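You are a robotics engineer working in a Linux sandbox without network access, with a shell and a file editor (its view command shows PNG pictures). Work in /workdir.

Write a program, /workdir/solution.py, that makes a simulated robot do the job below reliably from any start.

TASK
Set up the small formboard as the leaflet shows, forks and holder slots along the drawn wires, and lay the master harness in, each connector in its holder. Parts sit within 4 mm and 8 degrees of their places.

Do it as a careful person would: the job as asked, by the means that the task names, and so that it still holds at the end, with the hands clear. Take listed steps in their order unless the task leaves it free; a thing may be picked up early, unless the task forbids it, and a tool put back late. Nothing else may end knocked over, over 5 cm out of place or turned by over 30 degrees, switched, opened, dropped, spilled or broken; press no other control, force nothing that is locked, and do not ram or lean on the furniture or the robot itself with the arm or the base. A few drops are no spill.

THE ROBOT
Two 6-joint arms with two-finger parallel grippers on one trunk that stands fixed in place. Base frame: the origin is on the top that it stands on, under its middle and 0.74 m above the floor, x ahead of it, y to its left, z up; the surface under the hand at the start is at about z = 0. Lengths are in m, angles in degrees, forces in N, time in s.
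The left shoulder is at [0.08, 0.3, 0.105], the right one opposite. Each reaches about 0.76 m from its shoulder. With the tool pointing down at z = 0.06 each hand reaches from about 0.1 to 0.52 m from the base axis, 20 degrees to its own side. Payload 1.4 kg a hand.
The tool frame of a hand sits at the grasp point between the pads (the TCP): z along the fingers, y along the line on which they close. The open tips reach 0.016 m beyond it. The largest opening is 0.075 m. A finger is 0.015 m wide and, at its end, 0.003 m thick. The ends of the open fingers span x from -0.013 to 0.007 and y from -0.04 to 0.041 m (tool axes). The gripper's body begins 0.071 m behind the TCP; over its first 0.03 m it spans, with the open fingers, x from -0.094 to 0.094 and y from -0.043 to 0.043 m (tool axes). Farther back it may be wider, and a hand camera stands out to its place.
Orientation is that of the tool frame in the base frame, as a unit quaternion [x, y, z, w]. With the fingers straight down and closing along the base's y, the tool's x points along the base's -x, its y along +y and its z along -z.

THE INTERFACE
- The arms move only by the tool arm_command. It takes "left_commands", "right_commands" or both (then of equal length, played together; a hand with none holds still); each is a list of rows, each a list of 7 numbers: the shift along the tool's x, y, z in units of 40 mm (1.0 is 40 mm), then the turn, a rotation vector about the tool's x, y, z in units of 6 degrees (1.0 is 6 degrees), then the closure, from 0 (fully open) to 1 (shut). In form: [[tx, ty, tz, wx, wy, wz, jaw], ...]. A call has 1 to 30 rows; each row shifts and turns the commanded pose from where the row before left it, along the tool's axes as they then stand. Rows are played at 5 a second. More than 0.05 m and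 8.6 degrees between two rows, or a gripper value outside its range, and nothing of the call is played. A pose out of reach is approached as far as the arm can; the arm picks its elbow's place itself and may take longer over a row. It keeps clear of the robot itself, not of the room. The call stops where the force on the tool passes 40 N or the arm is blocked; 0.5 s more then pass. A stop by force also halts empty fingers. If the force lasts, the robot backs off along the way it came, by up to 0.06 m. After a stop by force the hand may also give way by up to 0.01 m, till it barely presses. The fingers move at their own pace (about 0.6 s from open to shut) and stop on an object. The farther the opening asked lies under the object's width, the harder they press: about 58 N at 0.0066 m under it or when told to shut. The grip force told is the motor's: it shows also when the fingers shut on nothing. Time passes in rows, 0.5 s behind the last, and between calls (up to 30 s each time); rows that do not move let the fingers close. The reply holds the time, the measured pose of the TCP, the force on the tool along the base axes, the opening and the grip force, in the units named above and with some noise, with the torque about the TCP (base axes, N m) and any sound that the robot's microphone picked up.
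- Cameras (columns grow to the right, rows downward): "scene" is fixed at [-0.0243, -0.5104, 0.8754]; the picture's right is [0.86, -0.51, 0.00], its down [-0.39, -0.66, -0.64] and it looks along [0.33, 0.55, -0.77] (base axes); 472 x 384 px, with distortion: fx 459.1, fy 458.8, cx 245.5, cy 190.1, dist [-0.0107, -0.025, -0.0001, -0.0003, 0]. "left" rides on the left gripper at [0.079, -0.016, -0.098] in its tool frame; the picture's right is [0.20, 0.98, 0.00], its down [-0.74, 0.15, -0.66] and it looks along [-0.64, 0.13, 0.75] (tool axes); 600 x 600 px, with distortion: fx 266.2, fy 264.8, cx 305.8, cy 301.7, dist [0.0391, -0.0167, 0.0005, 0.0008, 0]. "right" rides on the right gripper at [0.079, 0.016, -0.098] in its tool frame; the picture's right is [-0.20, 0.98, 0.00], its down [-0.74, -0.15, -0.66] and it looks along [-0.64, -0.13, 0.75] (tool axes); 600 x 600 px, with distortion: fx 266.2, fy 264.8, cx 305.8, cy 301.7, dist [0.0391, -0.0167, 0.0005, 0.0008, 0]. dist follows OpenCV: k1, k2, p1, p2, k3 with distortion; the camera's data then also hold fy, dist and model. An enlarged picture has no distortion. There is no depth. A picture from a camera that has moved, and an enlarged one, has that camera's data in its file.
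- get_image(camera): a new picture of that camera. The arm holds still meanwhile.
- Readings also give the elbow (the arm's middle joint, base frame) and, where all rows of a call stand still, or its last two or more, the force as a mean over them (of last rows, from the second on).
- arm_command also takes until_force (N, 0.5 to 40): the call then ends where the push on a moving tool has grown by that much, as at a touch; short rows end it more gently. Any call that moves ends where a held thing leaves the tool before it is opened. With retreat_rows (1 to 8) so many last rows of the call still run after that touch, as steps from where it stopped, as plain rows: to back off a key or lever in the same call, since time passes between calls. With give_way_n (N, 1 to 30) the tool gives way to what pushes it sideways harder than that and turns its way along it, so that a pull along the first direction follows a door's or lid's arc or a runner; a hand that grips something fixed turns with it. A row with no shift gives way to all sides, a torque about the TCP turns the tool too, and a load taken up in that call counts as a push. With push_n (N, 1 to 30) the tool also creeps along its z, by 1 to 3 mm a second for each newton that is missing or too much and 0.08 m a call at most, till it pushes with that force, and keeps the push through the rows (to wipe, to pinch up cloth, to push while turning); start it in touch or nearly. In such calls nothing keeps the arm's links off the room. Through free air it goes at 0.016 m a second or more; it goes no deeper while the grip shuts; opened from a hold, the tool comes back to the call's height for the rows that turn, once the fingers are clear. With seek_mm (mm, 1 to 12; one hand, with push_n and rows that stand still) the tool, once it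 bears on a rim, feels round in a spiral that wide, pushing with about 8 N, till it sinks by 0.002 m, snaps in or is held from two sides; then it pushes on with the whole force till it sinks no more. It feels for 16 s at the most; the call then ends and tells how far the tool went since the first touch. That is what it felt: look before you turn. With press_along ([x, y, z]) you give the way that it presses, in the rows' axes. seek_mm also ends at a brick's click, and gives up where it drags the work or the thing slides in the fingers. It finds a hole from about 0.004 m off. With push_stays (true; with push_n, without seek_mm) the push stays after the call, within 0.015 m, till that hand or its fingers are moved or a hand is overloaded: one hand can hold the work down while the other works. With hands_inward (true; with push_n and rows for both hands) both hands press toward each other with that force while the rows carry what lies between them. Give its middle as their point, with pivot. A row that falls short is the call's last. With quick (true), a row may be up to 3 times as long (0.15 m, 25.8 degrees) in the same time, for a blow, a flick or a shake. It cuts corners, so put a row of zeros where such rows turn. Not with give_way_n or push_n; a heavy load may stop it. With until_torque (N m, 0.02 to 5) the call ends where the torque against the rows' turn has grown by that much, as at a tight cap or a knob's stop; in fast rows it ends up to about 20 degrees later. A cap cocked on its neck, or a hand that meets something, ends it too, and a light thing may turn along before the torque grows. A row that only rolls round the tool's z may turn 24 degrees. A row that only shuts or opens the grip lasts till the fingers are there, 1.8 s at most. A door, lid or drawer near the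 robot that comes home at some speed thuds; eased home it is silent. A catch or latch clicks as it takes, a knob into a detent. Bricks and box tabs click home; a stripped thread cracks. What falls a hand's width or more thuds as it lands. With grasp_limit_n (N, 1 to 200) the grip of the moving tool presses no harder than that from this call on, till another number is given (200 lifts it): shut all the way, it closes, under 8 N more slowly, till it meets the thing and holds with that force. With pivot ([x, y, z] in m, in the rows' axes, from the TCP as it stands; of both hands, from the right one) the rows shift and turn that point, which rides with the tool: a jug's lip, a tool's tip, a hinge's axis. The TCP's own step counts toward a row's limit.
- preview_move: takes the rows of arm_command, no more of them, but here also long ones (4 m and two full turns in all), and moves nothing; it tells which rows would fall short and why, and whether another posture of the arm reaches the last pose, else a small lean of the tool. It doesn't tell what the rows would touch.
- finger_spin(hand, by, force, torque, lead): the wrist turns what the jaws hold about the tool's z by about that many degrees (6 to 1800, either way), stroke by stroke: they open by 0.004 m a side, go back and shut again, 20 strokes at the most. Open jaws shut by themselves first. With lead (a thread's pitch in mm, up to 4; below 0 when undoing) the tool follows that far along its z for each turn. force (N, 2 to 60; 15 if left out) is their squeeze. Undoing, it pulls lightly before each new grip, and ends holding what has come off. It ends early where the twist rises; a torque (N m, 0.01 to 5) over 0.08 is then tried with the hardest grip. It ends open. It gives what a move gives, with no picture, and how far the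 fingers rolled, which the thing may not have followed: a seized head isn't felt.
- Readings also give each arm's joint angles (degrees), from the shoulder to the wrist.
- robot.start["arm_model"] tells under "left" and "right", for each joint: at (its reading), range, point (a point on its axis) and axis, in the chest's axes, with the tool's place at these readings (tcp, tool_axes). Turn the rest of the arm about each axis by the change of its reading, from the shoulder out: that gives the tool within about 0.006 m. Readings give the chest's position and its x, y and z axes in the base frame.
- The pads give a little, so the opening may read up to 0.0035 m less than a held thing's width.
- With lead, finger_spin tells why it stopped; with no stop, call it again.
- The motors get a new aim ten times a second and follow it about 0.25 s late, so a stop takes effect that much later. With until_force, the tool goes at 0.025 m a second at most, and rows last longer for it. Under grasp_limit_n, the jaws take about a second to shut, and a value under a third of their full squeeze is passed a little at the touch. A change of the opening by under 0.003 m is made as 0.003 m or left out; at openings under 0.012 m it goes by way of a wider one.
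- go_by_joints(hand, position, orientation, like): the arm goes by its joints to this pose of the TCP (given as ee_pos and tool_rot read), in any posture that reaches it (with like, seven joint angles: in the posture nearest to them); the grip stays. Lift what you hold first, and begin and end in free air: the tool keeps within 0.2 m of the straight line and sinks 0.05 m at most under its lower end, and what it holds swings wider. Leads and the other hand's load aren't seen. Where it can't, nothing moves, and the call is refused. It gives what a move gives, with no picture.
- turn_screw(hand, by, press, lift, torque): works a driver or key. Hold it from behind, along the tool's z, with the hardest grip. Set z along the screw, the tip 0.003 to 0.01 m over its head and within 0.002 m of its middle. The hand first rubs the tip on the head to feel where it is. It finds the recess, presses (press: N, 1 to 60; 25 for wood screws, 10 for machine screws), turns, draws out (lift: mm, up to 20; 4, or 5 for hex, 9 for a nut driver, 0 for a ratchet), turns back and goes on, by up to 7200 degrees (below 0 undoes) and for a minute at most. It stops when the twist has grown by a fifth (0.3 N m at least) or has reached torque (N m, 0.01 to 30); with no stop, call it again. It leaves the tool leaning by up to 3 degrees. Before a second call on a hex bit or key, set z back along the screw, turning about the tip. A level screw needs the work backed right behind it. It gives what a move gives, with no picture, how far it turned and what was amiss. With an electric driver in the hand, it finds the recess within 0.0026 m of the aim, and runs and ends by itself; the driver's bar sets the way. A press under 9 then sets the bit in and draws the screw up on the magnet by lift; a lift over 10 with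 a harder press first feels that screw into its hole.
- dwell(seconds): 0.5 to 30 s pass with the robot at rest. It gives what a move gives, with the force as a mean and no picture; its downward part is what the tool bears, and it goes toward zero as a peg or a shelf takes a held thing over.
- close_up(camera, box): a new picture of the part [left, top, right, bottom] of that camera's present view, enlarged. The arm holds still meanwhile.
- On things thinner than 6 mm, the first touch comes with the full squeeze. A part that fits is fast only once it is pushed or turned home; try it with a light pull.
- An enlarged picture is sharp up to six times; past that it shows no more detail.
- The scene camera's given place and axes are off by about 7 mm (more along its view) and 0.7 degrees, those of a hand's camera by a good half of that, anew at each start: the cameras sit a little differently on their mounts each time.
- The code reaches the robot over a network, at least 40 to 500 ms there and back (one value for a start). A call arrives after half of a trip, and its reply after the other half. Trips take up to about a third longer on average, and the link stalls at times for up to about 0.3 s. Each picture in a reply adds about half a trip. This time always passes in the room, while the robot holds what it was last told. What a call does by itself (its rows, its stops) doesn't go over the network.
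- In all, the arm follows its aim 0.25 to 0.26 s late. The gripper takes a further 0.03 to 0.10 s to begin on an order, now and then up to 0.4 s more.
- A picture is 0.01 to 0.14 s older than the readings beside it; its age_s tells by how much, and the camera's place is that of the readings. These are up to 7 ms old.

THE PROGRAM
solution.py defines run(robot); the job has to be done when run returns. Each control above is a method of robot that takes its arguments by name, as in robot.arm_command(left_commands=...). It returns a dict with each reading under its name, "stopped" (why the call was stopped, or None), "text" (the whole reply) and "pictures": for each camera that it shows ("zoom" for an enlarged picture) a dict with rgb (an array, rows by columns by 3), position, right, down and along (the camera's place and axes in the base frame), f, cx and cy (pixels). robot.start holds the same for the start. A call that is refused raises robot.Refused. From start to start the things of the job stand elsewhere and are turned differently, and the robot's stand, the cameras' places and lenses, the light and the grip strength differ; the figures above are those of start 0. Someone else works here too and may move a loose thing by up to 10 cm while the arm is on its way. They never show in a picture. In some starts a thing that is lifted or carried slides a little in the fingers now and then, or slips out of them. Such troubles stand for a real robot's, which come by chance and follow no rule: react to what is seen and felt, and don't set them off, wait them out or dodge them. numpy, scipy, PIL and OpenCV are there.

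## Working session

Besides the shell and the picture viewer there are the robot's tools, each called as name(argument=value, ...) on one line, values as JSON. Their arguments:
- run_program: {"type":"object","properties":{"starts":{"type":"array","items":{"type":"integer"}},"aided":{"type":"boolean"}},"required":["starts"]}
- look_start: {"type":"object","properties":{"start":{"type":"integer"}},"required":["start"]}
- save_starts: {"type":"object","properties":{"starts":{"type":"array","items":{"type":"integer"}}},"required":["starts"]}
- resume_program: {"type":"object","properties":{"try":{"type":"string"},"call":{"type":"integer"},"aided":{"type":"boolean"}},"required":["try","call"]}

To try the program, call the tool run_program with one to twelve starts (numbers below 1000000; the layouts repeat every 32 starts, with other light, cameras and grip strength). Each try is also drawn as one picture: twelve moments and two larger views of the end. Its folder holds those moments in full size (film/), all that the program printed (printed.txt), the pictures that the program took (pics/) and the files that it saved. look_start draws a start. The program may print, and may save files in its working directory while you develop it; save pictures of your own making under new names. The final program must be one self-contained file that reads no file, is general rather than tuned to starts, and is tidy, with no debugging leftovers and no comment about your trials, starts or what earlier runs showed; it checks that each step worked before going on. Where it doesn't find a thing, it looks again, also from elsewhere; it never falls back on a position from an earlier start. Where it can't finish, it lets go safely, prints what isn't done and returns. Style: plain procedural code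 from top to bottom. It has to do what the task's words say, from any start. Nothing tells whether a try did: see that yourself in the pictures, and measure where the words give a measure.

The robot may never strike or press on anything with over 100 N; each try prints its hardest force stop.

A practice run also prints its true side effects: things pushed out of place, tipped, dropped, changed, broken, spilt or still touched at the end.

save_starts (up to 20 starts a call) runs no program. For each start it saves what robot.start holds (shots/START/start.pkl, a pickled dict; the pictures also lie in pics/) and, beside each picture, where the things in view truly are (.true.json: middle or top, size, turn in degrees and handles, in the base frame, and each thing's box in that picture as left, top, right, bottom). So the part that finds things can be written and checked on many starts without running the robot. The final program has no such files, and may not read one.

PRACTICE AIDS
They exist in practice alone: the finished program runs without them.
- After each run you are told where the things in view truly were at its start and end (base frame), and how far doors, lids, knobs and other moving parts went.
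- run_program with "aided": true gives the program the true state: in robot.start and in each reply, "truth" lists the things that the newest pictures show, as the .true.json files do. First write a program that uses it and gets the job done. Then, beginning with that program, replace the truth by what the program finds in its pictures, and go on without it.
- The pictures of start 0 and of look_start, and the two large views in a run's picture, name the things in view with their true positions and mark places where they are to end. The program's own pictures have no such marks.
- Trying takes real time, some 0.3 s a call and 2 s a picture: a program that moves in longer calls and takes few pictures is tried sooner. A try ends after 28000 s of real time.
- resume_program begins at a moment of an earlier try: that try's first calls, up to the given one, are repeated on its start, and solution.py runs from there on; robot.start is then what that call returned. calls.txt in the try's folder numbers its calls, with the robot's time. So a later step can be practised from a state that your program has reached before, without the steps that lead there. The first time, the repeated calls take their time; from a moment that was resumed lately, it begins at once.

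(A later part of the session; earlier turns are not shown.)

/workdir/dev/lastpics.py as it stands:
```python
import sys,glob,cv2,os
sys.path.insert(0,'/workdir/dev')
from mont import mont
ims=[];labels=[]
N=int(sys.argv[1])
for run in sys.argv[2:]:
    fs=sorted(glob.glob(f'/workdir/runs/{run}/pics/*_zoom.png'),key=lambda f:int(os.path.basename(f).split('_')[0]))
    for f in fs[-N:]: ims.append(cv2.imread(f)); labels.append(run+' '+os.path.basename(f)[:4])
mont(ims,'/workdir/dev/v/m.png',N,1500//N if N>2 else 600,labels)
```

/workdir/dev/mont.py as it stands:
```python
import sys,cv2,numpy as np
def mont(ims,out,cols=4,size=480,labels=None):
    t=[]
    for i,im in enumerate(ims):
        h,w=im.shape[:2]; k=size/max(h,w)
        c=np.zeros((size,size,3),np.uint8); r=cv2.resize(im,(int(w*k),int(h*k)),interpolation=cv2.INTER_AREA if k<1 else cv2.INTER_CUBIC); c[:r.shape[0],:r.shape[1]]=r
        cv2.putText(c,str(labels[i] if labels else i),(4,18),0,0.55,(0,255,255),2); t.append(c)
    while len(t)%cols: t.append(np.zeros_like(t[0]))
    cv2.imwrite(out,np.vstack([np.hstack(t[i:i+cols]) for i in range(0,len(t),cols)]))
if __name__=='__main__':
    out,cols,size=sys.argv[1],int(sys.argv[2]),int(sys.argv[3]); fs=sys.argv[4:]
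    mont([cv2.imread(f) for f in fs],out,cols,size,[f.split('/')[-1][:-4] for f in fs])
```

View /workdir/dev/v/m.png

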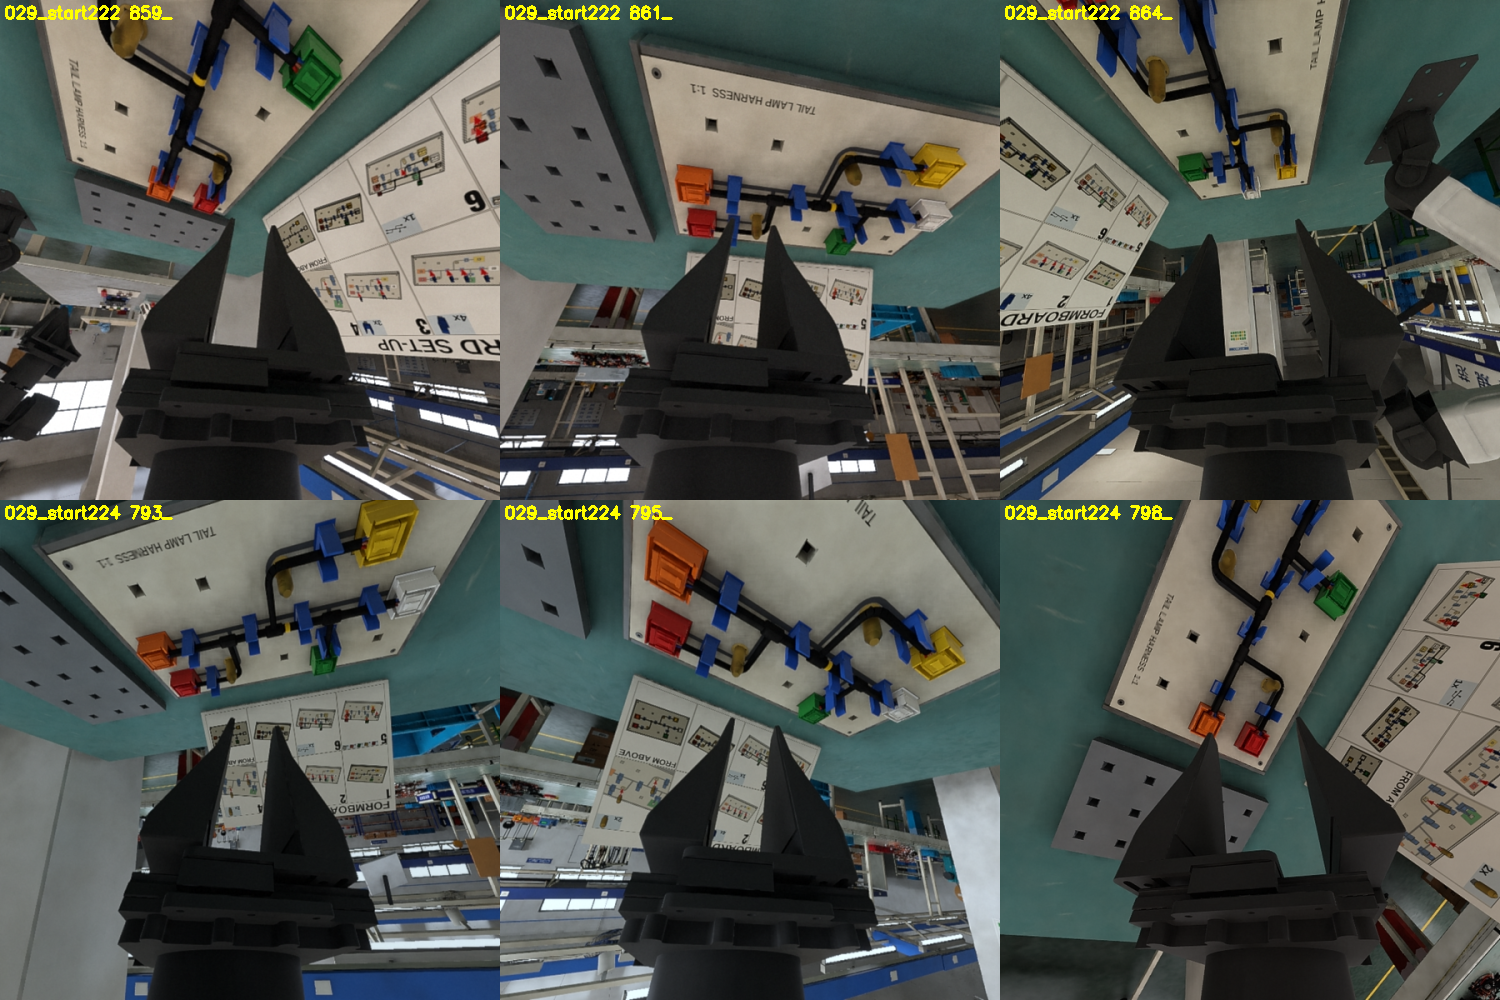

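run_program(starts=[226,227,228,229,230,231,232,233])

```text
start 226: the program ran to its end; ended at 1588 s after 764 calls; force stops 0; side effects: none; picture: runs/030_start226/film.png
truly, at the start (base frame, m): routing fork middle [0.455, -0.273, 0.027], turned 126.0 degrees; routing fork middle [0.341, -0.275, 0.027], turned 140.0 degrees; routing fork middle [0.148, 0.073, 0.027], turned 125.0 degrees; routing fork middle [0.5, 0.035, 0.027], turned 147.0 degrees; routing fork middle [0.112, -0.015, 0.027], turned 134.0 degrees; routing fork middle [0.598, -0.055, 0.027], turned 73.0 degrees; routing fork middle [0.151, 0.029, 0.027], turned 175.0 degrees; corner post middle [0.529, -0.079, 0.027], turned 121.0 degrees; corner post middle [0.636, -0.072, 0.027], turned 103.0 degrees; connector holder middle [0.298, -0.025, 0.02], turned -9.0 degrees; connector holder middle [0.106, -0.183, 0.02], turned -68.0 degrees; connector holder middle [0.574, -0.22, 0.02], turned 50.0 degrees; connector holder middle [0.462, -0.077, 0.027], turned -90.0 degrees; connector holder middle [0.512, -0.224, 0.017], turned 170.0 degrees; master harness middle [0.265, 0.556, 0.009], turned 22.0 degrees; fixture block middle [0.35, -0.135, 0.011], turned -90.0 degrees
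truly, at the end (base frame, m): routing fork middle [0.4, 0.092, 0.039], turned -90.0 degrees; routing fork middle [0.33, 0.088, 0.039], turned -89.0 degrees; routing fork middle [0.33, 0.17, 0.039], turned 90.0 degrees; routing fork middle [0.368, 0.27, 0.039], turned -180.0 degrees; routing fork middle [0.33, 0.315, 0.039], turned 90.0 degrees; routing fork middle [0.26, 0.255, 0.039], turned 90.0 degrees; routing fork middle [0.33, 0.235, 0.039], turned -89.0 degrees; corner post middle [0.386, 0.126, 0.039], turned 90.0 degrees; corner post middle [0.274, 0.214, 0.039], turned 90.0 degrees; connector holder middle [0.33, 0.36, 0.032], turned 90.0 degrees; connector holder middle [0.33, 0.04, 0.032], turned -90.0 degrees; connector holder middle [0.41, 0.27, 0.032], turned 0.0 degrees; connector holder middle [0.26, 0.305, 0.032], turned 90.0 degrees; connector holder middle [0.4, 0.045, 0.032], turned -90.0 degrees; master harness middle [0.337, 0.2, 0.045], turned -90.0 degrees; fixture block middle [0.35, -0.135, 0.011], turned -90.0 degrees
The fork has slipped out of the fingers; looking for it again.
The post has slipped out of the fingers; looking for it again.
The formboard is set up and the harness is laid in.

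start 227: the program ran to its end; ended at 1494 s after 642 calls; force stops 0; side effects: none; picture: runs/030_start227/film.png
truly, at the start (base frame, m): routing fork middle [0.105, -0.108, 0.027], turned -54.0 degrees; routing fork middle [0.181, -0.268, 0.027], turned -21.0 degrees; routing fork middle [0.138, -0.048, 0.027], turned 18.0 degrees; routing fork middle [0.616, -0.046, 0.027], turned 72.0 degrees; routing fork middle [0.17, 0.041, 0.027], turned -165.0 degrees; routing fork middle [0.132, -0.151, 0.027], turned 12.0 degrees; routing fork middle [0.57, -0.11, 0.027], turned 77.0 degrees; corner post middle [0.133, 0.101, 0.027], turned 145.0 degrees; corner post middle [0.48, -0.009, 0.027], turned 28.0 degrees; connector holder middle [0.32, -0.284, 0.02], turned 117.0 degrees; connector holder middle [0.475, -0.289, 0.02], turned -61.0 degrees; connector holder middle [0.354, -0.022, 0.02], turned 177.0 degrees; connector holder middle [0.476, 0.141, 0.02], turned 18.0 degrees; connector holder middle [0.431, -0.025, 0.02], turned 9.0 degrees; master harness middle [0.39, 0.613, 0.009], turned 76.0 degrees; fixture block middle [0.35, -0.135, 0.011], turned -90.0 degrees
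truly, at the end (base frame, m): routing fork middle [0.368, 0.27, 0.039], turned 0.0 degrees; routing fork middle [0.33, 0.088, 0.039], turned -90.0 degrees; routing fork middle [0.33, 0.315, 0.039], turned -90.0 degrees; routing fork middle [0.26, 0.255, 0.039], turned 90.0 degrees; routing fork middle [0.33, 0.235, 0.039], turned -90.0 degrees; routing fork middle [0.33, 0.17, 0.039], turned 90.0 degrees; routing fork middle [0.4, 0.092, 0.039], turned 90.0 degrees; corner post middle [0.274, 0.214, 0.039], turned 91.0 degrees; corner post middle [0.386, 0.126, 0.039], turned 0.0 degrees; connector holder middle [0.33, 0.36, 0.032], turned 90.0 degrees; connector holder middle [0.33, 0.04, 0.032], turned -90.0 degrees; connector holder middle [0.41, 0.27, 0.032], turned 0.0 degrees; connector holder middle [0.26, 0.305, 0.032], turned 90.0 degrees; connector holder middle [0.4, 0.045, 0.032], turned -90.0 degrees; master harness middle [0.336, 0.199, 0.045], turned -90.0 degrees; fixture block middle [0.35, -0.135, 0.011], turned -90.0 degrees
The formboard is set up and the harness is laid in.

start 228: the program ran to its end; ended at 1576 s after 720 calls; force stops 0; side effects: none; picture: runs/030_start228/film.png
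truly, at the start (base frame, m): routing fork middle [0.118, -0.169, 0.027], turned -73.0 degrees; routing fork middle [0.318, -0.026, 0.007], turned 6.0 degrees; routing fork middle [0.339, -0.288, 0.027], turned -29.0 degrees; routing fork middle [0.337, -0.333, 0.027], turned -133.0 degrees; routing fork middle [0.134, -0.113, 0.027], turned -95.0 degrees; routing fork middle [0.144, -0.007, 0.027], turned 59.0 degrees; routing fork middle [0.433, -0.028, 0.007], turned -127.0 degrees; corner post middle [0.012, -0.086, 0.027], turned -171.0 degrees; corner post middle [0.536, -0.222, 0.027], turned -110.0 degrees; connector holder middle [0.494, -0.022, 0.02], turned -174.0 degrees; connector holder middle [0.406, -0.135, 0.027], turned -90.0 degrees; connector holder middle [0.227, -0.025, 0.02], turned -15.0 degrees; connector holder middle [0.483, 0.267, 0.02], turned -56.0 degrees; connector holder middle [0.224, -0.288, 0.02], turned 37.0 degrees; master harness middle [0.362, 0.624, 0.009], turned -31.0 degrees; fixture block middle [0.35, -0.135, 0.011], turned -90.0 degrees
truly, at the end (base frame, m): routing fork middle [0.368, 0.27, 0.039], turned 0.0 degrees; routing fork middle [0.33, 0.17, 0.039], turned -90.0 degrees; routing fork middle [0.33, 0.315, 0.039], turned 90.0 degrees; routing fork middle [0.33, 0.235, 0.039], turned 90.0 degrees; routing fork middle [0.26, 0.255, 0.039], turned 90.0 degrees; corner post middle [0.274, 0.214, 0.039], turned 90.0 degrees; connector holder middle [0.33, 0.36, 0.032], turned 90.0 degrees; connector holder middle [0.33, 0.04, 0.032], turned -90.0 degrees; connector holder middle [0.41, 0.27, 0.032], turned 0.0 degrees; connector holder middle [0.26, 0.305, 0.032], turned 90.0 degrees; connector holder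 middle [0.4, 0.045, 0.032], turned -90.0 degrees; master harness middle [0.337, 0.202, 0.045], turned -90.0 degrees; fixture block middle [0.35, -0.135, 0.011], turned -90.0 degrees
The formboard is set up and the harness is laid in.

start 229: the program ran to its end; ended at 1606 s after 806 calls; force stops 0; side effects: none; picture: runs/030_start229/film.png
truly, at the start (base frame, m): routing fork middle [0.143, -0.014, 0.027], turned -3.0 degrees; routing fork middle [0.148, -0.122, 0.027], turned 139.0 degrees; routing fork middle [0.125, -0.179, 0.027], turned 173.0 degrees; routing fork middle [0.519, -0.037, 0.015], turned -28.0 degrees; routing fork middle [0.172, -0.217, 0.027], turned -62.0 degrees; routing fork middle [0.469, 0.204, 0.027], turned 89.0 degrees; corner post middle [0.54, -0.11, 0.027], turned 69.0 degrees; connector holder middle [0.365, -0.031, 0.017], turned 93.0 degrees; connector holder middle [0.481, 0.075, 0.02], turned 8.0 degrees; connector holder middle [0.505, -0.271, 0.02], turned 145.0 degrees; connector holder middle [0.186, -0.05, 0.017], turned -8.0 degrees; connector holder middle [0.441, -0.268, 0.02], turned -129.0 degrees; master harness middle [0.262, 0.622, 0.009], turned -121.0 degrees; fixture block middle [0.35, -0.135, 0.011], turned -90.0 degrees; leaflet middle [0.64, 0.156, 0.133], turned -92.0 degrees
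truly, at the end (base frame, m): routing fork middle [0.33, 0.235, 0.039], turned 90.0 degrees; routing fork middle [0.33, 0.315, 0.039], turned -90.0 degrees; routing fork middle [0.33, 0.088, 0.039], turned -90.0 degrees; routing fork middle [0.26, 0.255, 0.039], turned 90.0 degrees; routing fork middle [0.368, 0.27, 0.039], turned -180.0 degrees; routing fork middle [0.33, 0.17, 0.039], turned -90.0 degrees; routing fork middle [0.4, 0.092, 0.039], turned 90.0 degrees; corner post middle [0.386, 0.126, 0.039], turned 90.0 degrees; corner post middle [0.274, 0.214, 0.039], turned -90.0 degrees; connector holder middle [0.33, 0.36, 0.032], turned 90.0 degrees; connector holder middle [0.33, 0.04, 0.032], turned -89.0 degrees; connector holder middle [0.41, 0.27, 0.032], turned 0.0 degrees; connector holder middle [0.26, 0.305, 0.032], turned 90.0 degrees; connector holder middle [0.4, 0.045, 0.032], turned -89.0 degrees; master harness middle [0.337, 0.199, 0.045], turned -90.0 degrees; fixture block middle [0.35, -0.135, 0.011], turned -90.0 degrees
The orange holder couldn't be grasped; looking for it again.
The formboard is set up and the harness is laid in.

start 230: the program ran to its end; ended at 1659 s after 793 calls; force stops 0; side effects: none; picture: runs/030_start230/film.png
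truly, at the start (base frame, m): routing fork middle [0.488, 0.2, 0.015], turned -31.0 degrees; routing fork middle [0.192, 0.027, 0.027], turned 128.0 degrees; routing fork middle [0.534, -0.009, 0.027], turned 113.0 degrees; routing fork middle [0.384, -0.307, 0.027], turned 87.0 degrees; routing fork middle [0.534, -0.168, 0.027], turned 172.0 degrees; routing fork middle [0.247, -0.267, 0.007], turned 132.0 degrees; corner post middle [0.156, -0.103, 0.027], turned 59.0 degrees; corner post middle [0.2, -0.284, 0.027], turned -164.0 degrees; connector holder middle [0.362, -0.033, 0.02], turned -54.0 degrees; connector holder middle [0.447, -0.263, 0.02], turned 21.0 degrees; connector holder middle [0.177, -0.063, 0.019], turned 164.0 degrees; connector holder middle [0.586, -0.082, 0.02], turned 57.0 degrees; connector holder middle [0.108, 0.085, 0.02], turned 101.0 degrees; master harness middle [0.319, 0.586, 0.009], turned -66.0 degrees; fixture block middle [0.35, -0.135, 0.011], turned -90.0 degrees; leaflet middle [0.608, 0.249, 0.133], turned -96.0 degrees
truly, at the end (base frame, m): routing fork middle [0.26, 0.255, 0.039], turned -91.0 degrees; routing fork middle [0.33, 0.315, 0.039], turned 90.0 degrees; routing fork middle [0.4, 0.092, 0.039], turned 91.0 degrees; routing fork middle [0.33, 0.235, 0.039], turned 90.0 degrees; routing fork middle [0.33, 0.088, 0.039], turned 90.0 degrees; routing fork middle [0.33, 0.17, 0.039], turned -90.0 degrees; routing fork middle [0.368, 0.27, 0.039], turned 180.0 degrees; corner post middle [0.274, 0.214, 0.039], turned 0.0 degrees; corner post middle [0.386, 0.126, 0.039], turned -180.0 degrees; connector holder middle [0.33, 0.36, 0.032], turned 90.0 degrees; connector holder middle [0.33, 0.04, 0.032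], turned -90.0 degrees; connector holder middle [0.41, 0.27, 0.032], turned 0.0 degrees; connector holder middle [0.26, 0.305, 0.032], turned 90.0 degrees; connector holder middle [0.4, 0.045, 0.032], turned -90.0 degrees; master harness middle [0.337, 0.199, 0.045], turned -90.0 degrees; fixture block middle [0.35, -0.135, 0.011], turned -90.0 degrees
The fork didn't go in.
The fork didn't go in.
The post has slipped out of the fingers; looking for it again.
The post didn't go in.
The post didn't go in.
The formboard is set up and the harness is laid in.

start 231: the program ran to its end; ended at 1642 s after 832 calls; force stops 0; side effects: none; picture: runs/030_start231/film.png
truly, at the start (base frame, m): routing fork middle [0.312, -0.068, 0.027], turned 163.0 degrees; routing fork middle [0.18, -0.16, 0.027], turned 174.0 degrees; routing fork middle [0.099, -0.17, 0.027], turned 131.0 degrees; routing fork middle [0.414, -0.068, 0.027], turned 165.0 degrees; routing fork middle [0.483, -0.067, 0.027], turned 12.0 degrees; routing fork middle [0.152, -0.071, 0.027], turned 45.0 degrees; corner post middle [0.096, -0.065, 0.027], turned 149.0 degrees; corner post middle [0.526, -0.31, 0.027], turned -24.0 degrees; connector holder middle [0.111, 0.004, 0.02], turned 33.0 degrees; connector holder middle [0.347, -0.306, 0.02], turned -151.0 degrees; connector holder middle [0.481, -0.326, 0.02], turned -104.0 degrees; connector holder middle [0.537, -0.105, 0.02], turned -129.0 degrees; master harness middle [0.352, 0.566, 0.009], turned 112.0 degrees; fixture block middle [0.35, -0.185, 0.011], turned -90.0 degrees; leaflet middle [0.641, 0.153, 0.133], turned -90.0 degrees
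truly, at the end (base frame, m): routing fork middle [0.33, 0.12, 0.039], turned 90.0 degrees; routing fork middle [0.33, 0.038, 0.039], turned -89.0 degrees; routing fork middle [0.368, 0.22, 0.039], turned 180.0 degrees; routing fork middle [0.4, 0.042, 0.039], turned -90.0 degrees; routing fork middle [0.26, 0.205, 0.039], turned -90.0 degrees; routing fork middle [0.33, 0.265, 0.039], turned 90.0 degrees; routing fork middle [0.33, 0.185, 0.039], turned 90.0 degrees; corner post middle [0.274, 0.164, 0.039], turned 90.0 degrees; corner post middle [0.386, 0.076, 0.039], turned 0.0 degrees; connector holder middle [0.33, 0.31, 0.032], turned 90.0 degrees; connector holder middle [0.33, -0.01, 0.032], turned -90.0 degrees; connector holder middle [0.41, 0.22, 0.032], turned 0.0 degrees; connector holder middle [0.26, 0.255, 0.032], turned 90.0 degrees; connector holder middle [0.4, -0.005, 0.032], turned -90.0 degrees; master harness middle [0.336, 0.149, 0.045], turned -90.0 degrees; fixture block middle [0.35, -0.185, 0.011], turned -90.0 degrees
The formboard is set up and the harness is laid in.

start 232: the program ran to its end; ended at 1322 s after 661 calls; force stops 0; side effects: none; picture: runs/030_start232/film.png
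truly, at the start (base frame, m): routing fork middle [0.421, -0.018, 0.027], turned -127.0 degrees; routing fork middle [0.478, -0.273, 0.027], turned 147.0 degrees; routing fork middle [0.101, 0.045, 0.027], turned -43.0 degrees; routing fork middle [0.162, -0.039, 0.027], turned -42.0 degrees; routing fork middle [0.262, -0.288, 0.027], turned -97.0 degrees; routing fork middle [0.112, 0.148, 0.027], turned -157.0 degrees; routing fork middle [0.359, -0.332, 0.027], turned -151.0 degrees; corner post middle [0.087, -0.012, 0.027], turned 85.0 degrees; corner post middle [0.17, -0.079, 0.027], turned 158.0 degrees; connector holder middle [0.606, -0.107, 0.02], turned -26.0 degrees; connector holder middle [0.538, -0.167, 0.02], turned -86.0 degrees; connector holder middle [0.055, -0.089, 0.02], turned -161.0 degrees; connector holder middle [0.338, -0.276, 0.02], turned -129.0 degrees; connector holder middle [0.477, 0.064, 0.02], turned -81.0 degrees; master harness middle [0.433, 0.582, 0.009], turned -2.0 degrees; fixture block middle [0.35, -0.135, 0.011], turned -90.0 degrees
truly, at the end (base frame, m): routing fork middle [0.368, 0.27, 0.039], turned 180.0 degrees; routing fork middle [0.4, 0.092, 0.039], turned -90.0 degrees; routing fork middle [0.33, 0.315, 0.039], turned 90.0 degrees; routing fork middle [0.33, 0.235, 0.039], turned -90.0 degrees; routing fork middle [0.33, 0.088, 0.039], turned -90.0 degrees; routing fork middle [0.26, 0.255, 0.039], turned -90.0 degrees; routing fork middle [0.33, 0.17, 0.039], turned -90.0 degrees; corner post middle [0.386, 0.126, 0.039], turned -179.0 degrees; corner post middle [0.274, 0.214, 0.039], turned 0.0 degrees; connector holder middle [0.33, 0.36, 0.032], turned 90.0 degrees; connector holder middle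 [0.33, 0.04, 0.032], turned -90.0 degrees; connector holder middle [0.41, 0.27, 0.032], turned 0.0 degrees; connector holder middle [0.26, 0.305, 0.032], turned 90.0 degrees; connector holder middle [0.4, 0.045, 0.032], turned -90.0 degrees; master harness middle [0.337, 0.2, 0.045], turned -90.0 degrees; fixture block middle [0.35, -0.135, 0.011], turned -90.0 degrees
The formboard is set up and the harness is laid in.

start 233: the program ran to its end; ended at 1421 s after 717 calls; force stops 0; side effects: none; picture: runs/030_start233/film.png
truly, at the start (base frame, m): routing fork middle [0.507, 0.197, 0.027], turned 175.0 degrees; routing fork middle [0.107, -0.095, 0.027], turned -45.0 degrees; routing fork middle [0.169, -0.055, 0.027], turned 35.0 degrees; routing fork middle [0.407, -0.023, 0.027], turned -30.0 degrees; routing fork middle [0.491, 0.015, 0.027], turned -29.0 degrees; routing fork middle [0.14, -0.169, 0.027], turned -124.0 degrees; routing fork middle [0.595, -0.147, 0.027], turned -150.0 degrees; corner post middle [0.236, -0.282, 0.027], turned 97.0 degrees; corner post middle [0.147, 0.018, 0.027], turned -108.0 degrees; connector holder middle [0.569, -0.056, 0.02], turned 133.0 degrees; connector holder middle [0.339, -0.32, 0.02], turned 113.0 degrees; connector holder middle [0.407, -0.257, 0.017], turned -10.0 degrees; connector holder middle [0.462, -0.077, 0.027], turned -90.0 degrees; connector holder middle [0.511, -0.286, 0.02], turned 169.0 degrees; master harness middle [0.378, 0.63, 0.009], turned 6.0 degrees; fixture block middle [0.35, -0.135, 0.011], turned -90.0 degrees
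truly, at the end (base frame, m): routing fork middle [0.33, 0.235, 0.039], turned 90.0 degrees; routing fork middle [0.33, 0.088, 0.039], turned -90.0 degrees; routing fork middle [0.33, 0.315, 0.039], turned -90.0 degrees; routing fork middle [0.33, 0.17, 0.039], turned -90.0 degrees; routing fork middle [0.4, 0.092, 0.039], turned -90.0 degrees; routing fork middle [0.368, 0.27, 0.039], turned 0.0 degrees; routing fork middle [0.26, 0.255, 0.039], turned -90.0 degrees; corner post middle [0.274, 0.214, 0.039], turned 90.0 degrees; corner post middle [0.386, 0.126, 0.039], turned 90.0 degrees; connector holder middle [0.33, 0.36, 0.032], turned 90.0 degrees; connector holder middle [0.33, 0.04, 0.032], turned -90.0 degrees; connector holder middle [0.41, 0.27, 0.032], turned 0.0 degrees; connector holder middle [0.26, 0.305, 0.032], turned 90.0 degrees; connector holder middle [0.4, 0.045, 0.032], turned -90.0 degrees; master harness middle [0.337, 0.202, 0.045], turned -90.0 degrees; fixture block middle [0.35, -0.135, 0.011], turned -90.0 degrees
The formboard is set up and the harness is laid in.
```

```bash
cd /workdir/dev; md5sum ../solution.py final_v2.py; python3 lastpics.py 3 030_start228 030_start230 2>&1 | tail -3
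```

```text
38cdff9c553026d608ac140f030d655b  ../solution.py
38cdff9c553026d608ac140f030d655b  final_v2.py
```

View /workdir/dev/v/m.png

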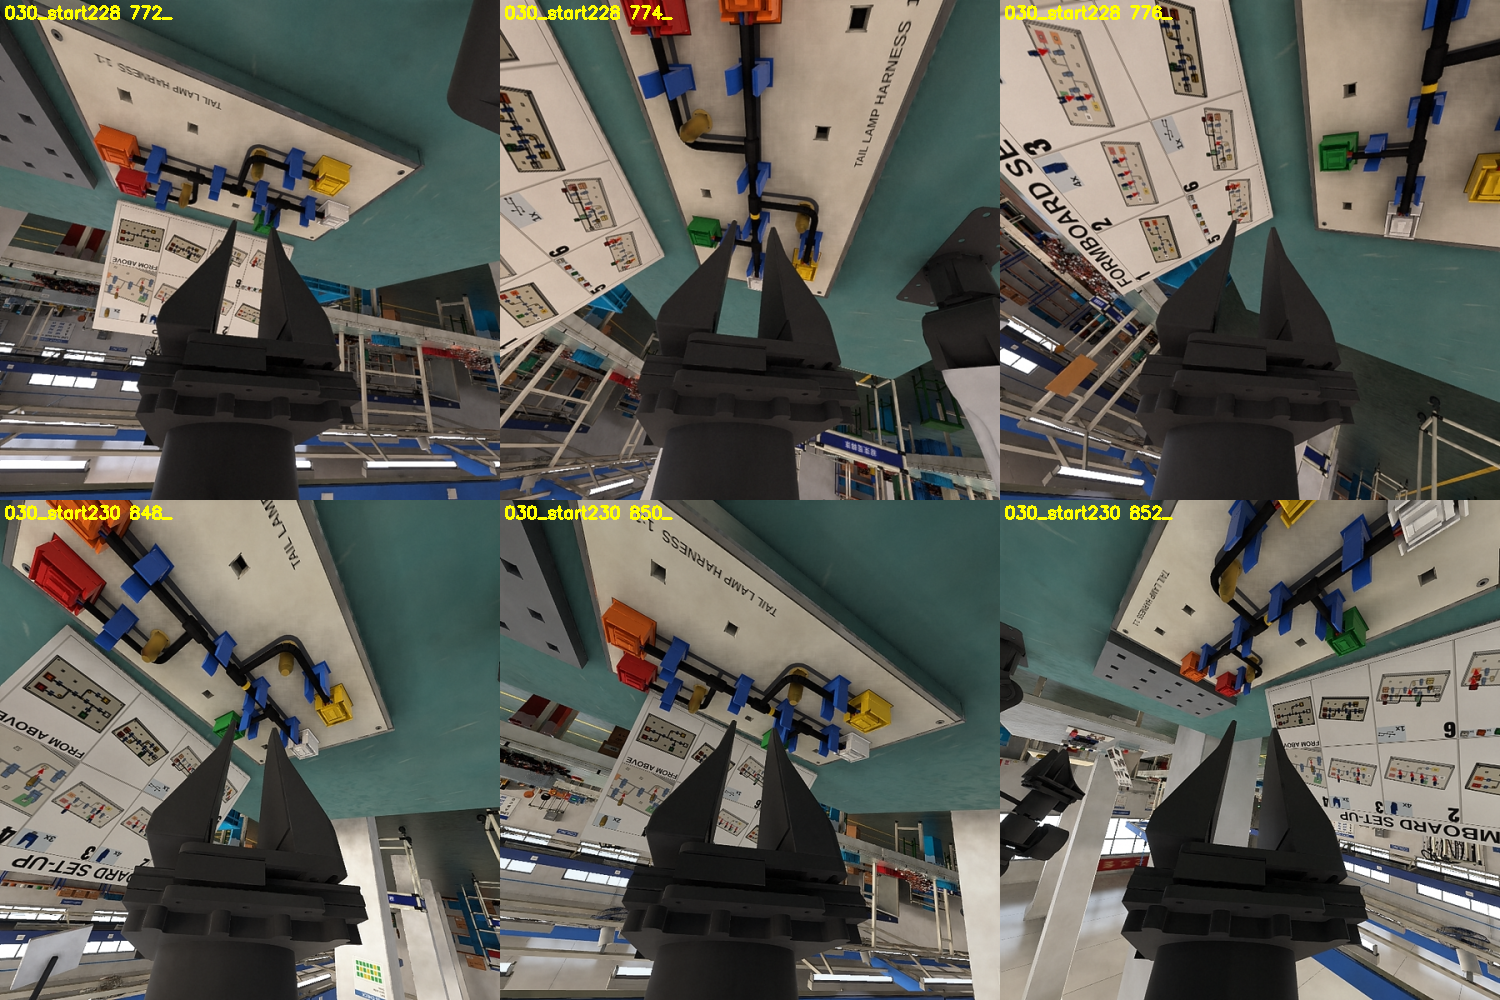

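run_program(starts=[234,235,236,237,238,239,240,241])

```text
start 234: the program ran to its end; ended at 1248 s after 640 calls; force stops 0; side effects: none; picture: runs/031_start234/film.png
truly, at the start (base frame, m): routing fork middle [0.152, -0.227, 0.027], turned 54.0 degrees; routing fork middle [0.076, -0.439, 0.027], turned -124.0 degrees; routing fork middle [0.546, -0.246, 0.027], turned 22.0 degrees; routing fork middle [0.493, -0.123, 0.027], turned -114.0 degrees; routing fork middle [0.401, -0.218, 0.027], turned 103.0 degrees; routing fork middle [0.477, -0.193, 0.027], turned 170.0 degrees; routing fork middle [0.187, -0.045, 0.027], turned 80.0 degrees; corner post middle [0.519, -0.201, 0.027], turned -87.0 degrees; corner post middle [0.35, -0.393, 0.034], turned -90.0 degrees; connector holder middle [0.63, -0.275, 0.02], turned -112.0 degrees; connector holder middle [0.565, -0.349, 0.02], turned 119.0 degrees; connector holder middle [0.295, -0.469, 0.02], turned -28.0 degrees; connector holder middle [0.409, -0.494, 0.02], turned -4.0 degrees; connector holder middle [0.477, -0.451, 0.02], turned -167.0 degrees; master harness middle [0.349, 0.368, 0.009], turned -48.0 degrees; fixture block middle [0.35, -0.335, 0.011], turned -90.0 degrees
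truly, at the end (base frame, m): routing fork middle [0.368, 0.07, 0.039], turned -180.0 degrees; routing fork middle [0.33, -0.112, 0.039], turned 90.0 degrees; routing fork middle [0.4, -0.108, 0.039], turned 90.0 degrees; routing fork middle [0.26, 0.055, 0.039], turned -89.0 degrees; routing fork middle [0.33, -0.03, 0.039], turned -90.0 degrees; routing fork middle [0.33, 0.035, 0.039], turned -90.0 degrees; routing fork middle [0.33, 0.115, 0.039], turned 90.0 degrees; corner post middle [0.386, -0.074, 0.039], turned -90.0 degrees; corner post middle [0.274, 0.014, 0.039], turned -90.0 degrees; connector holder middle [0.33, 0.16, 0.032], turned 90.0 degrees; connector holder middle [0.33, -0.16, 0.032], turned -90.0 degrees; connector holder middle [0.41, 0.07, 0.032], turned 0.0 degrees; connector holder middle [0.26, 0.105, 0.032], turned 90.0 degrees; connector holder middle [0.4, -0.155, 0.032], turned -90.0 degrees; master harness middle [0.337, 0.001, 0.045], turned -90.0 degrees; fixture block middle [0.35, -0.335, 0.011], turned -90.0 degrees
The formboard is set up and the harness is laid in.

start 235: the program ran to its end; ended at 1502 s after 725 calls; force stops 0; side effects: none; picture: runs/031_start235/film.png
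truly, at the start (base frame, m): routing fork middle [0.272, -0.027, 0.017], turned -90.0 degrees; routing fork middle [0.31, -0.28, 0.027], turned 80.0 degrees; routing fork middle [0.539, -0.256, 0.027], turned 87.0 degrees; routing fork middle [0.463, -0.268, 0.027], turned -14.0 degrees; routing fork middle [0.071, -0.101, 0.027], turned 22.0 degrees; routing fork middle [0.429, -0.033, 0.027], turned 77.0 degrees; routing fork middle [0.147, -0.103, 0.027], turned 99.0 degrees; corner post middle [0.478, 0.191, 0.027], turned -39.0 degrees; corner post middle [0.008, -0.174, 0.007], turned 46.0 degrees; connector holder middle [0.534, -0.159, 0.02], turned -178.0 degrees; connector holder middle [0.124, 0.033, 0.02], turned 102.0 degrees; connector holder middle [0.496, 0.04, 0.02], turned -80.0 degrees; connector holder middle [0.232, -0.031, 0.017], turned 90.0 degrees; connector holder middle [0.379, -0.274, 0.02], turned 152.0 degrees; master harness middle [0.189, 0.576, 0.009], turned 29.0 degrees; fixture block middle [0.35, -0.135, 0.011], turned -90.0 degrees
truly, at the end (base frame, m): routing fork middle [0.26, 0.255, 0.039], turned -90.0 degrees; routing fork middle [0.33, 0.088, 0.039], turned 90.0 degrees; routing fork middle [0.4, 0.092, 0.039], turned 90.0 degrees; routing fork middle [0.33, 0.17, 0.039], turned 90.0 degrees; routing fork middle [0.33, 0.315, 0.039], turned 90.0 degrees; routing fork middle [0.368, 0.27, 0.039], turned -180.0 degrees; routing fork middle [0.33, 0.235, 0.039], turned -91.0 degrees; corner post middle [0.274, 0.214, 0.039], turned -180.0 degrees; corner post middle [0.386, 0.126, 0.039], turned 0.0 degrees; connector holder middle [0.33, 0.04, 0.032], turned -90.0 degrees; connector holder middle [0.41, 0.27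, 0.032], turned 0.0 degrees; connector holder middle [0.26, 0.305, 0.032], turned 90.0 degrees; connector holder middle [0.4, 0.045, 0.032], turned -90.0 degrees; master harness middle [0.335, 0.201, 0.045], turned -90.0 degrees; fixture block middle [0.35, -0.135, 0.011], turned -90.0 degrees; leaflet middle [0.629, 0.23, 0.133], turned -90.0 degrees
The formboard is set up and the harness is laid in.

start 236: the program ran to its end; ended at 1518 s after 761 calls; force stops 0; side effects: none; picture: runs/031_start236/film.png
truly, at the start (base frame, m): routing fork middle [0.489, 0.039, 0.027], turned -179.0 degrees; routing fork middle [0.306, -0.28, 0.027], turned -101.0 degrees; routing fork middle [0.421, -0.019, 0.027], turned 46.0 degrees; routing fork middle [0.544, -0.145, 0.027], turned -21.0 degrees; routing fork middle [0.35, -0.296, 0.027], turned 148.0 degrees; routing fork middle [0.568, -0.212, 0.027], turned 60.0 degrees; corner post middle [0.643, -0.091, 0.027], turned 44.0 degrees; corner post middle [0.247, -0.316, 0.027], turned -4.0 degrees; connector holder middle [0.087, 0.063, 0.02], turned -138.0 degrees; connector holder middle [0.592, -0.08, 0.02], turned -153.0 degrees; connector holder middle [0.13, -0.131, 0.02], turned 127.0 degrees; connector holder middle [0.083, -0.031, 0.02], turned 71.0 degrees; connector holder middle [0.239, -0.024, 0.02], turned 167.0 degrees; master harness middle [0.316, 0.616, 0.009], turned -93.0 degrees; fixture block middle [0.35, -0.135, 0.011], turned -90.0 degrees; leaflet middle [0.639, 0.209, 0.133], turned -88.0 degrees
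truly, at the end (base frame, m): routing fork middle [0.368, 0.27, 0.039], turned -180.0 degrees; routing fork middle [0.33, 0.088, 0.039], turned -90.0 degrees; routing fork middle [0.33, 0.315, 0.039], turned 90.0 degrees; routing fork middle [0.33, 0.235, 0.039], turned 90.0 degrees; routing fork middle [0.33, 0.17, 0.039], turned -90.0 degrees; routing fork middle [0.26, 0.255, 0.039], turned -90.0 degrees; routing fork middle [0.4, 0.092, 0.039], turned 91.0 degrees; corner post middle [0.386, 0.126, 0.039], turned 0.0 degrees; corner post middle [0.274, 0.214, 0.039], turned 1.0 degrees; connector holder middle [0.33, 0.36, 0.032], turned 90.0 degrees; connector holder middle [0.33, 0.04, 0.032], turned -90.0 degrees; connector holder middle [0.41, 0.27, 0.032], turned 0.0 degrees; connector holder middle [0.26, 0.305, 0.032], turned 90.0 degrees; connector holder middle [0.4, 0.045, 0.032], turned -90.0 degrees; master harness middle [0.338, 0.2, 0.045], turned -90.0 degrees; fixture block middle [0.35, -0.135, 0.011], turned -90.0 degrees
The white holder didn't go in.
The red holder has slipped out of the fingers; looking for it again.
The formboard is set up and the harness is laid in.

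start 237: the program ran to its end; ended at 1473 s after 755 calls; force stops 0; side effects: none; picture: runs/031_start237/film.png
truly, at the start (base frame, m): routing fork middle [0.134, -0.035, 0.027], turned -94.0 degrees; routing fork middle [0.503, 0.087, 0.027], turned -89.0 degrees; routing fork middle [0.384, -0.301, 0.027], turned 162.0 degrees; routing fork middle [0.587, -0.134, 0.027], turned 69.0 degrees; routing fork middle [0.505, -0.272, 0.027], turned 12.0 degrees; routing fork middle [0.307, -0.283, 0.027], turned -109.0 degrees; routing fork middle [0.095, -0.109, 0.027], turned -23.0 degrees; corner post middle [0.307, -0.327, 0.027], turned -37.0 degrees; connector holder middle [0.256, -0.279, 0.02], turned 84.0 degrees; connector holder middle [0.431, -0.03, 0.016], turned 3.0 degrees; connector holder middle [0.571, -0.068, 0.02], turned -126.0 degrees; connector holder middle [0.348, -0.026, 0.02], turned 83.0 degrees; connector holder middle [0.157, 0.138, 0.02], turned 48.0 degrees; master harness middle [0.41, 0.627, 0.009], turned 104.0 degrees; fixture block middle [0.35, -0.135, 0.011], turned -90.0 degrees; leaflet middle [0.636, 0.192, 0.133], turned -92.0 degrees
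truly, at the end (base frame, m): routing fork middle [0.33, 0.315, 0.039], turned 90.0 degrees; routing fork middle [0.368, 0.27, 0.039], turned 0.0 degrees; routing fork middle [0.33, 0.17, 0.039], turned -90.0 degrees; routing fork middle [0.26, 0.255, 0.039], turned 90.0 degrees; routing fork middle [0.4, 0.092, 0.039], turned 90.0 degrees; routing fork middle [0.33, 0.088, 0.039], turned -90.0 degrees; routing fork middle [0.33, 0.235, 0.039], turned -90.0 degrees; corner post middle [0.274, 0.214, 0.039], turned -90.0 degrees; corner post middle [0.386, 0.126, 0.039], turned -90.0 degrees; connector holder middle [0.33, 0.36, 0.032], turned 90.0 degrees; connector holder middle [0.33, 0.04, 0.032], turned -90.0 degrees; connector holder middle [0.41, 0.27, 0.032], turned 0.0 degrees; connector holder middle [0.26, 0.305, 0.032], turned 90.0 degrees; connector holder middle [0.4, 0.045, 0.032], turned -90.0 degrees; master harness middle [0.336, 0.199, 0.045], turned -90.0 degrees; fixture block middle [0.35, -0.135, 0.011], turned -90.0 degrees
The harness didn't go in.
The formboard is set up and the harness is laid in.

start 238: the program ran to its end; ended at 1838 s after 867 calls; force stops 0; side effects: none; picture: runs/031_start238/film.png
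truly, at the start (base frame, m): routing fork middle [0.355, -0.363, 0.012], turned -2.0 degrees; routing fork middle [0.48, -0.108, 0.027], turned -165.0 degrees; routing fork middle [0.345, -0.122, 0.027], turned -142.0 degrees; routing fork middle [0.406, -0.373, 0.027], turned -146.0 degrees; routing fork middle [0.166, -0.031, 0.007], turned -178.0 degrees; routing fork middle [0.132, -0.164, 0.027], turned 13.0 degrees; corner post middle [0.105, 0.062, 0.027], turned 8.0 degrees; corner post middle [0.486, -0.068, 0.027], turned -81.0 degrees; connector holder middle [0.269, -0.41, 0.02], turned 8.0 degrees; connector holder middle [0.132, -0.081, 0.02], turned -59.0 degrees; connector holder middle [0.056, -0.147, 0.02], turned -51.0 degrees; connector holder middle [0.513, -0.177, 0.02], turned -111.0 degrees; connector holder middle [0.521, -0.311, 0.017], turned 99.0 degrees; master harness middle [0.304, 0.518, 0.009], turned -140.0 degrees; fixture block middle [0.35, -0.235, 0.011], turned -90.0 degrees; leaflet middle [0.633, 0.12, 0.133], turned -89.0 degrees
truly, at the end (base frame, m): routing fork middle [0.4, -0.008, 0.039], turned 90.0 degrees; routing fork middle [0.33, 0.215, 0.039], turned -90.0 degrees; routing fork middle [0.33, 0.135, 0.039], turned -90.0 degrees; routing fork middle [0.26, 0.155, 0.039], turned -91.0 degrees; routing fork middle [0.33, -0.012, 0.039], turned -90.0 degrees; routing fork middle [0.368, 0.17, 0.039], turned -180.0 degrees; routing fork middle [0.33, 0.07, 0.039], turned 91.0 degrees; corner post middle [0.274, 0.114, 0.039], turned 0.0 degrees; corner post middle [0.386, 0.026, 0.039], turned -90.0 degrees; connector holder middle [0.33, 0.26, 0.032], turned 90.0 degrees; connector holder middle [0.33,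 -0.06, 0.032], turned -90.0 degrees; connector holder middle [0.41, 0.17, 0.032], turned 0.0 degrees; connector holder middle [0.26, 0.205, 0.032], turned 90.0 degrees; connector holder middle [0.4, -0.055, 0.032], turned -90.0 degrees; master harness middle [0.337, 0.099, 0.045], turned -90.0 degrees; fixture block middle [0.35, -0.235, 0.011], turned -90.0 degrees
The formboard is set up and the harness is laid in.

start 239: the program ran to its end; ended at 1754 s after 883 calls; force stops 0; side effects: none; picture: runs/031_start239/film.png
truly, at the start (base frame, m): routing fork middle [0.081, 0.091, 0.027], turned -55.0 degrees; routing fork middle [0.559, -0.057, 0.027], turned 37.0 degrees; routing fork middle [0.483, 0.06, 0.027], turned 127.0 degrees; routing fork middle [0.073, -0.153, 0.027], turned 5.0 degrees; routing fork middle [0.148, 0.074, 0.027], turned -95.0 degrees; routing fork middle [0.39, -0.267, 0.027], turned -155.0 degrees; corner post middle [0.146, -0.021, 0.027], turned -162.0 degrees; corner post middle [0.167, -0.244, 0.027], turned -169.0 degrees; connector holder middle [0.521, -0.278, 0.02], turned 36.0 degrees; connector holder middle [0.497, -0.018, 0.017], turned -15.0 degrees; connector holder middle [0.281, -0.336, 0.02], turned -160.0 degrees; connector holder middle [0.491, 0.173, 0.02], turned -161.0 degrees; connector holder middle [0.542, -0.169, 0.02], turned 44.0 degrees; master harness middle [0.307, 0.569, 0.009], turned -162.0 degrees; fixture block middle [0.35, -0.135, 0.011], turned -90.0 degrees; leaflet middle [0.629, 0.2, 0.133], turned -90.0 degrees
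truly, at the end (base frame, m): routing fork middle [0.4, 0.092, 0.039], turned 90.0 degrees; routing fork middle [0.368, 0.27, 0.039], turned -180.0 degrees; routing fork middle [0.33, 0.17, 0.039], turned 90.0 degrees; routing fork middle [0.26, 0.255, 0.039], turned 90.0 degrees; routing fork middle [0.33, 0.315, 0.039], turned 90.0 degrees; routing fork middle [0.33, 0.088, 0.039], turned -90.0 degrees; corner post middle [0.386, 0.126, 0.039], turned -90.0 degrees; connector holder middle [0.33, 0.36, 0.032], turned 90.0 degrees; connector holder middle [0.33, 0.04, 0.032], turned -89.0 degrees; connector holder middle [0.41, 0.27, 0.032], turned 0.0 degrees; connector holder middle [0.26, 0.305, 0.032], turned 90.0 degrees; connector holder middle [0.4, 0.045, 0.032], turned -90.0 degrees; master harness middle [0.336, 0.199, 0.045], turned -90.0 degrees; fixture block middle [0.35, -0.135, 0.011], turned -90.0 degrees
The formboard is set up and the harness is laid in.

start 240: the program ran to its end; ended at 1857 s after 884 calls; force stops 0; side effects: none; picture: runs/031_start240/film.png
truly, at the start (base frame, m): routing fork middle [0.576, -0.08, 0.027], turned 123.0 degrees; routing fork middle [0.169, -0.148, 0.027], turned 33.0 degrees; routing fork middle [0.088, -0.149, 0.007], turned 111.0 degrees; routing fork middle [0.497, 0.137, 0.027], turned -116.0 degrees; routing fork middle [0.121, -0.245, 0.027], turned -35.0 degrees; routing fork middle [0.37, -0.319, 0.027], turned -173.0 degrees; routing fork middle [0.355, -0.08, 0.013], turned 62.0 degrees; corner post middle [0.318, -0.308, 0.027], turned 24.0 degrees; corner post middle [0.164, -0.303, 0.027], turned -1.0 degrees; connector holder middle [0.532, -0.024,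 0.02], turned 132.0 degrees; connector holder middle [0.651, -0.113, 0.02], turned -161.0 degrees; connector holder middle [0.166, 0.018, 0.02], turned 21.0 degrees; connector holder middle [0.095, -0.041, 0.02], turned 132.0 degrees; master harness middle [0.352, 0.548, 0.009], turned -66.0 degrees; fixture block middle [0.35, -0.185, 0.011], turned -90.0 degrees; leaflet middle [0.635, 0.238, 0.133], turned -90.0 degrees
truly, at the end (base frame, m): routing fork middle [0.33, 0.12, 0.039], turned 90.0 degrees; routing fork middle [0.33, 0.185, 0.039], turned 90.0 degrees; routing fork middle [0.26, 0.205, 0.039], turned -90.0 degrees; routing fork middle [0.33, 0.265, 0.039], turned -89.0 degrees; routing fork middle [0.4, 0.042, 0.039], turned -90.0 degrees; routing fork middle [0.33, 0.038, 0.039], turned -90.0 degrees; routing fork middle [0.368, 0.22, 0.039], turned 0.0 degrees; corner post middle [0.386, 0.076, 0.039], turned 0.0 degrees; corner post middle [0.274, 0.164, 0.039], turned -90.0 degrees; connector holder middle [0.33, 0.31, 0.032], turned 90.0 degrees; connector holder middle [0.33, -0.01, 0.032], turned -90.0 degrees; connector holder middle [0.41, 0.22, 0.032], turned 0.0 degrees; connector holder middle [0.26, 0.255, 0.032], turned 90.0 degrees; connector holder middle [0.4, -0.005, 0.032], turned -90.0 degrees; master harness middle [0.337, 0.151, 0.045], turned -90.0 degrees; fixture block middle [0.35, -0.185, 0.011], turned -90.0 degrees
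The fork couldn't be grasped; looking for it again.
The fork didn't go in.
The post isn't seen where it was; looking for it again.
The post has slipped out of the fingers; looking for it again.
The harness has slipped out of the fingers; looking for it again.
The formboard is set up and the harness is laid in.

start 241: the program ran to its end; ended at 1341 s after 652 calls; force stops 0; side effects: none; picture: runs/031_start241/film.png
truly, at the start (base frame, m): routing fork middle [0.114, -0.097, 0.027], turned 44.0 degrees; routing fork middle [0.034, -0.168, 0.027], turned -156.0 degrees; routing fork middle [0.384, -0.245, 0.027], turned 75.0 degrees; routing fork middle [0.468, 0.058, 0.027], turned -78.0 degrees; routing fork middle [0.653, -0.073, 0.027], turned 154.0 degrees; routing fork middle [0.234, -0.254, 0.027], turned 79.0 degrees; corner post middle [0.319, -0.281, 0.027], turned -113.0 degrees; corner post middle [0.25, -0.326, 0.027], turned -160.0 degrees; connector holder middle [0.13, -0.245, 0.02], turned -79.0 degrees; connector holder middle [0.117, 0.029, 0.02], turned -39.0 degrees; connector holder middle [0.271, -0.03, 0.017], turned -90.0 degrees; connector holder middle [0.448, -0.03, 0.017], turned 91.0 degrees; connector holder middle [0.578, -0.137, 0.02], turned -62.0 degrees; master harness middle [0.278, 0.576, 0.009], turned -13.0 degrees; fixture block middle [0.35, -0.135, 0.011], turned -90.0 degrees; leaflet middle [0.623, 0.178, 0.133], turned -84.0 degrees
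truly, at the end (base frame, m): routing fork middle [0.33, 0.315, 0.039], turned -90.0 degrees; routing fork middle [0.4, 0.092, 0.039], turned -90.0 degrees; routing fork middle [0.33, 0.17, 0.039], turned 90.0 degrees; routing fork middle [0.368, 0.27, 0.039], turned 0.0 degrees; routing fork middle [0.33, 0.235, 0.039], turned 90.0 degrees; routing fork middle [0.26, 0.255, 0.039], turned 90.0 degrees; routing fork middle [0.33, 0.088, 0.039], turned 90.0 degrees; corner post middle [0.274, 0.214, 0.039], turned -90.0 degrees; corner post middle [0.386, 0.126, 0.039], turned 180.0 degrees; connector holder middle [0.33, 0.36, 0.032], turned 90.0 degrees; connector holder middle [0.33, 0.04, 0.032], turned -90.0 degrees; connector holder middle [0.41, 0.27, 0.032], turned 0.0 degrees; connector holder middle [0.26, 0.305, 0.032], turned 90.0 degrees; connector holder middle [0.4, 0.045, 0.032], turned -90.0 degrees; master harness middle [0.336, 0.2, 0.045], turned -90.0 degrees; fixture block middle [0.35, -0.135, 0.011], turned -90.0 degrees
The formboard is set up and the harness is laid in.
```

```bash
cd /workdir/dev; md5sum ../solution.py final_v2.py; md5sum ../runs/0{28,29,30,31}_start*/solution.py | cut -c1-32 | sort | uniq -c; python3 lastpics.py 3 031_start235 031_start239 031_start240 2>&1 | tail -3
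cd ../runs; for p in "slipped out" "didn't go in" "couldn't be grasped" "isn't seen" "Not in place" "refused" "is set up"; do echo "$p: $(cat 0{28,29,30,31}_start*/printed.txt | grep -c "$p") times in $(grep -l "$p" 0{28,29,30,31}_start*/printed.txt | wc -l) tries"; done; grep -H "slipped out" 0{28,29,30,31}_start*/printed.txt
```

```text
38cdff9c553026d608ac140f030d655b  ../solution.py
38cdff9c553026d608ac140f030d655b  final_v2.py
     32 38cdff9c553026d608ac140f030d655b
slipped out: 8 times in 6 tries
didn't go in: 9 times in 6 tries
couldn't be grasped: 5 times in 4 tries
isn't seen: 2 times in 2 tries
Not in place: 0 times in 0 tries
refused: 0 times in 0 tries
is set up: 32 times in 32 tries
028_start211/printed.txt:The orange holder has slipped out of the fingers; looking for it again.
028_start214/printed.txt:The green holder has slipped out of the fingers; looking for it again.
030_start226/printed.txt:The fork has slipped out of the fingers; looking for it again.
030_start226/printed.txt:The post has slipped out of the fingers; looking for it again.
030_start230/printed.txt:The post has slipped out of the fingers; looking for it again.
031_start236/printed.txt:The red holder has slipped out of the fingers; looking for it again.
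031_start240/printed.txt:The post has slipped out of the fingers; looking for it again.
031_start240/printed.txt:The harness has slipped out of the fingers; looking for it again.
```

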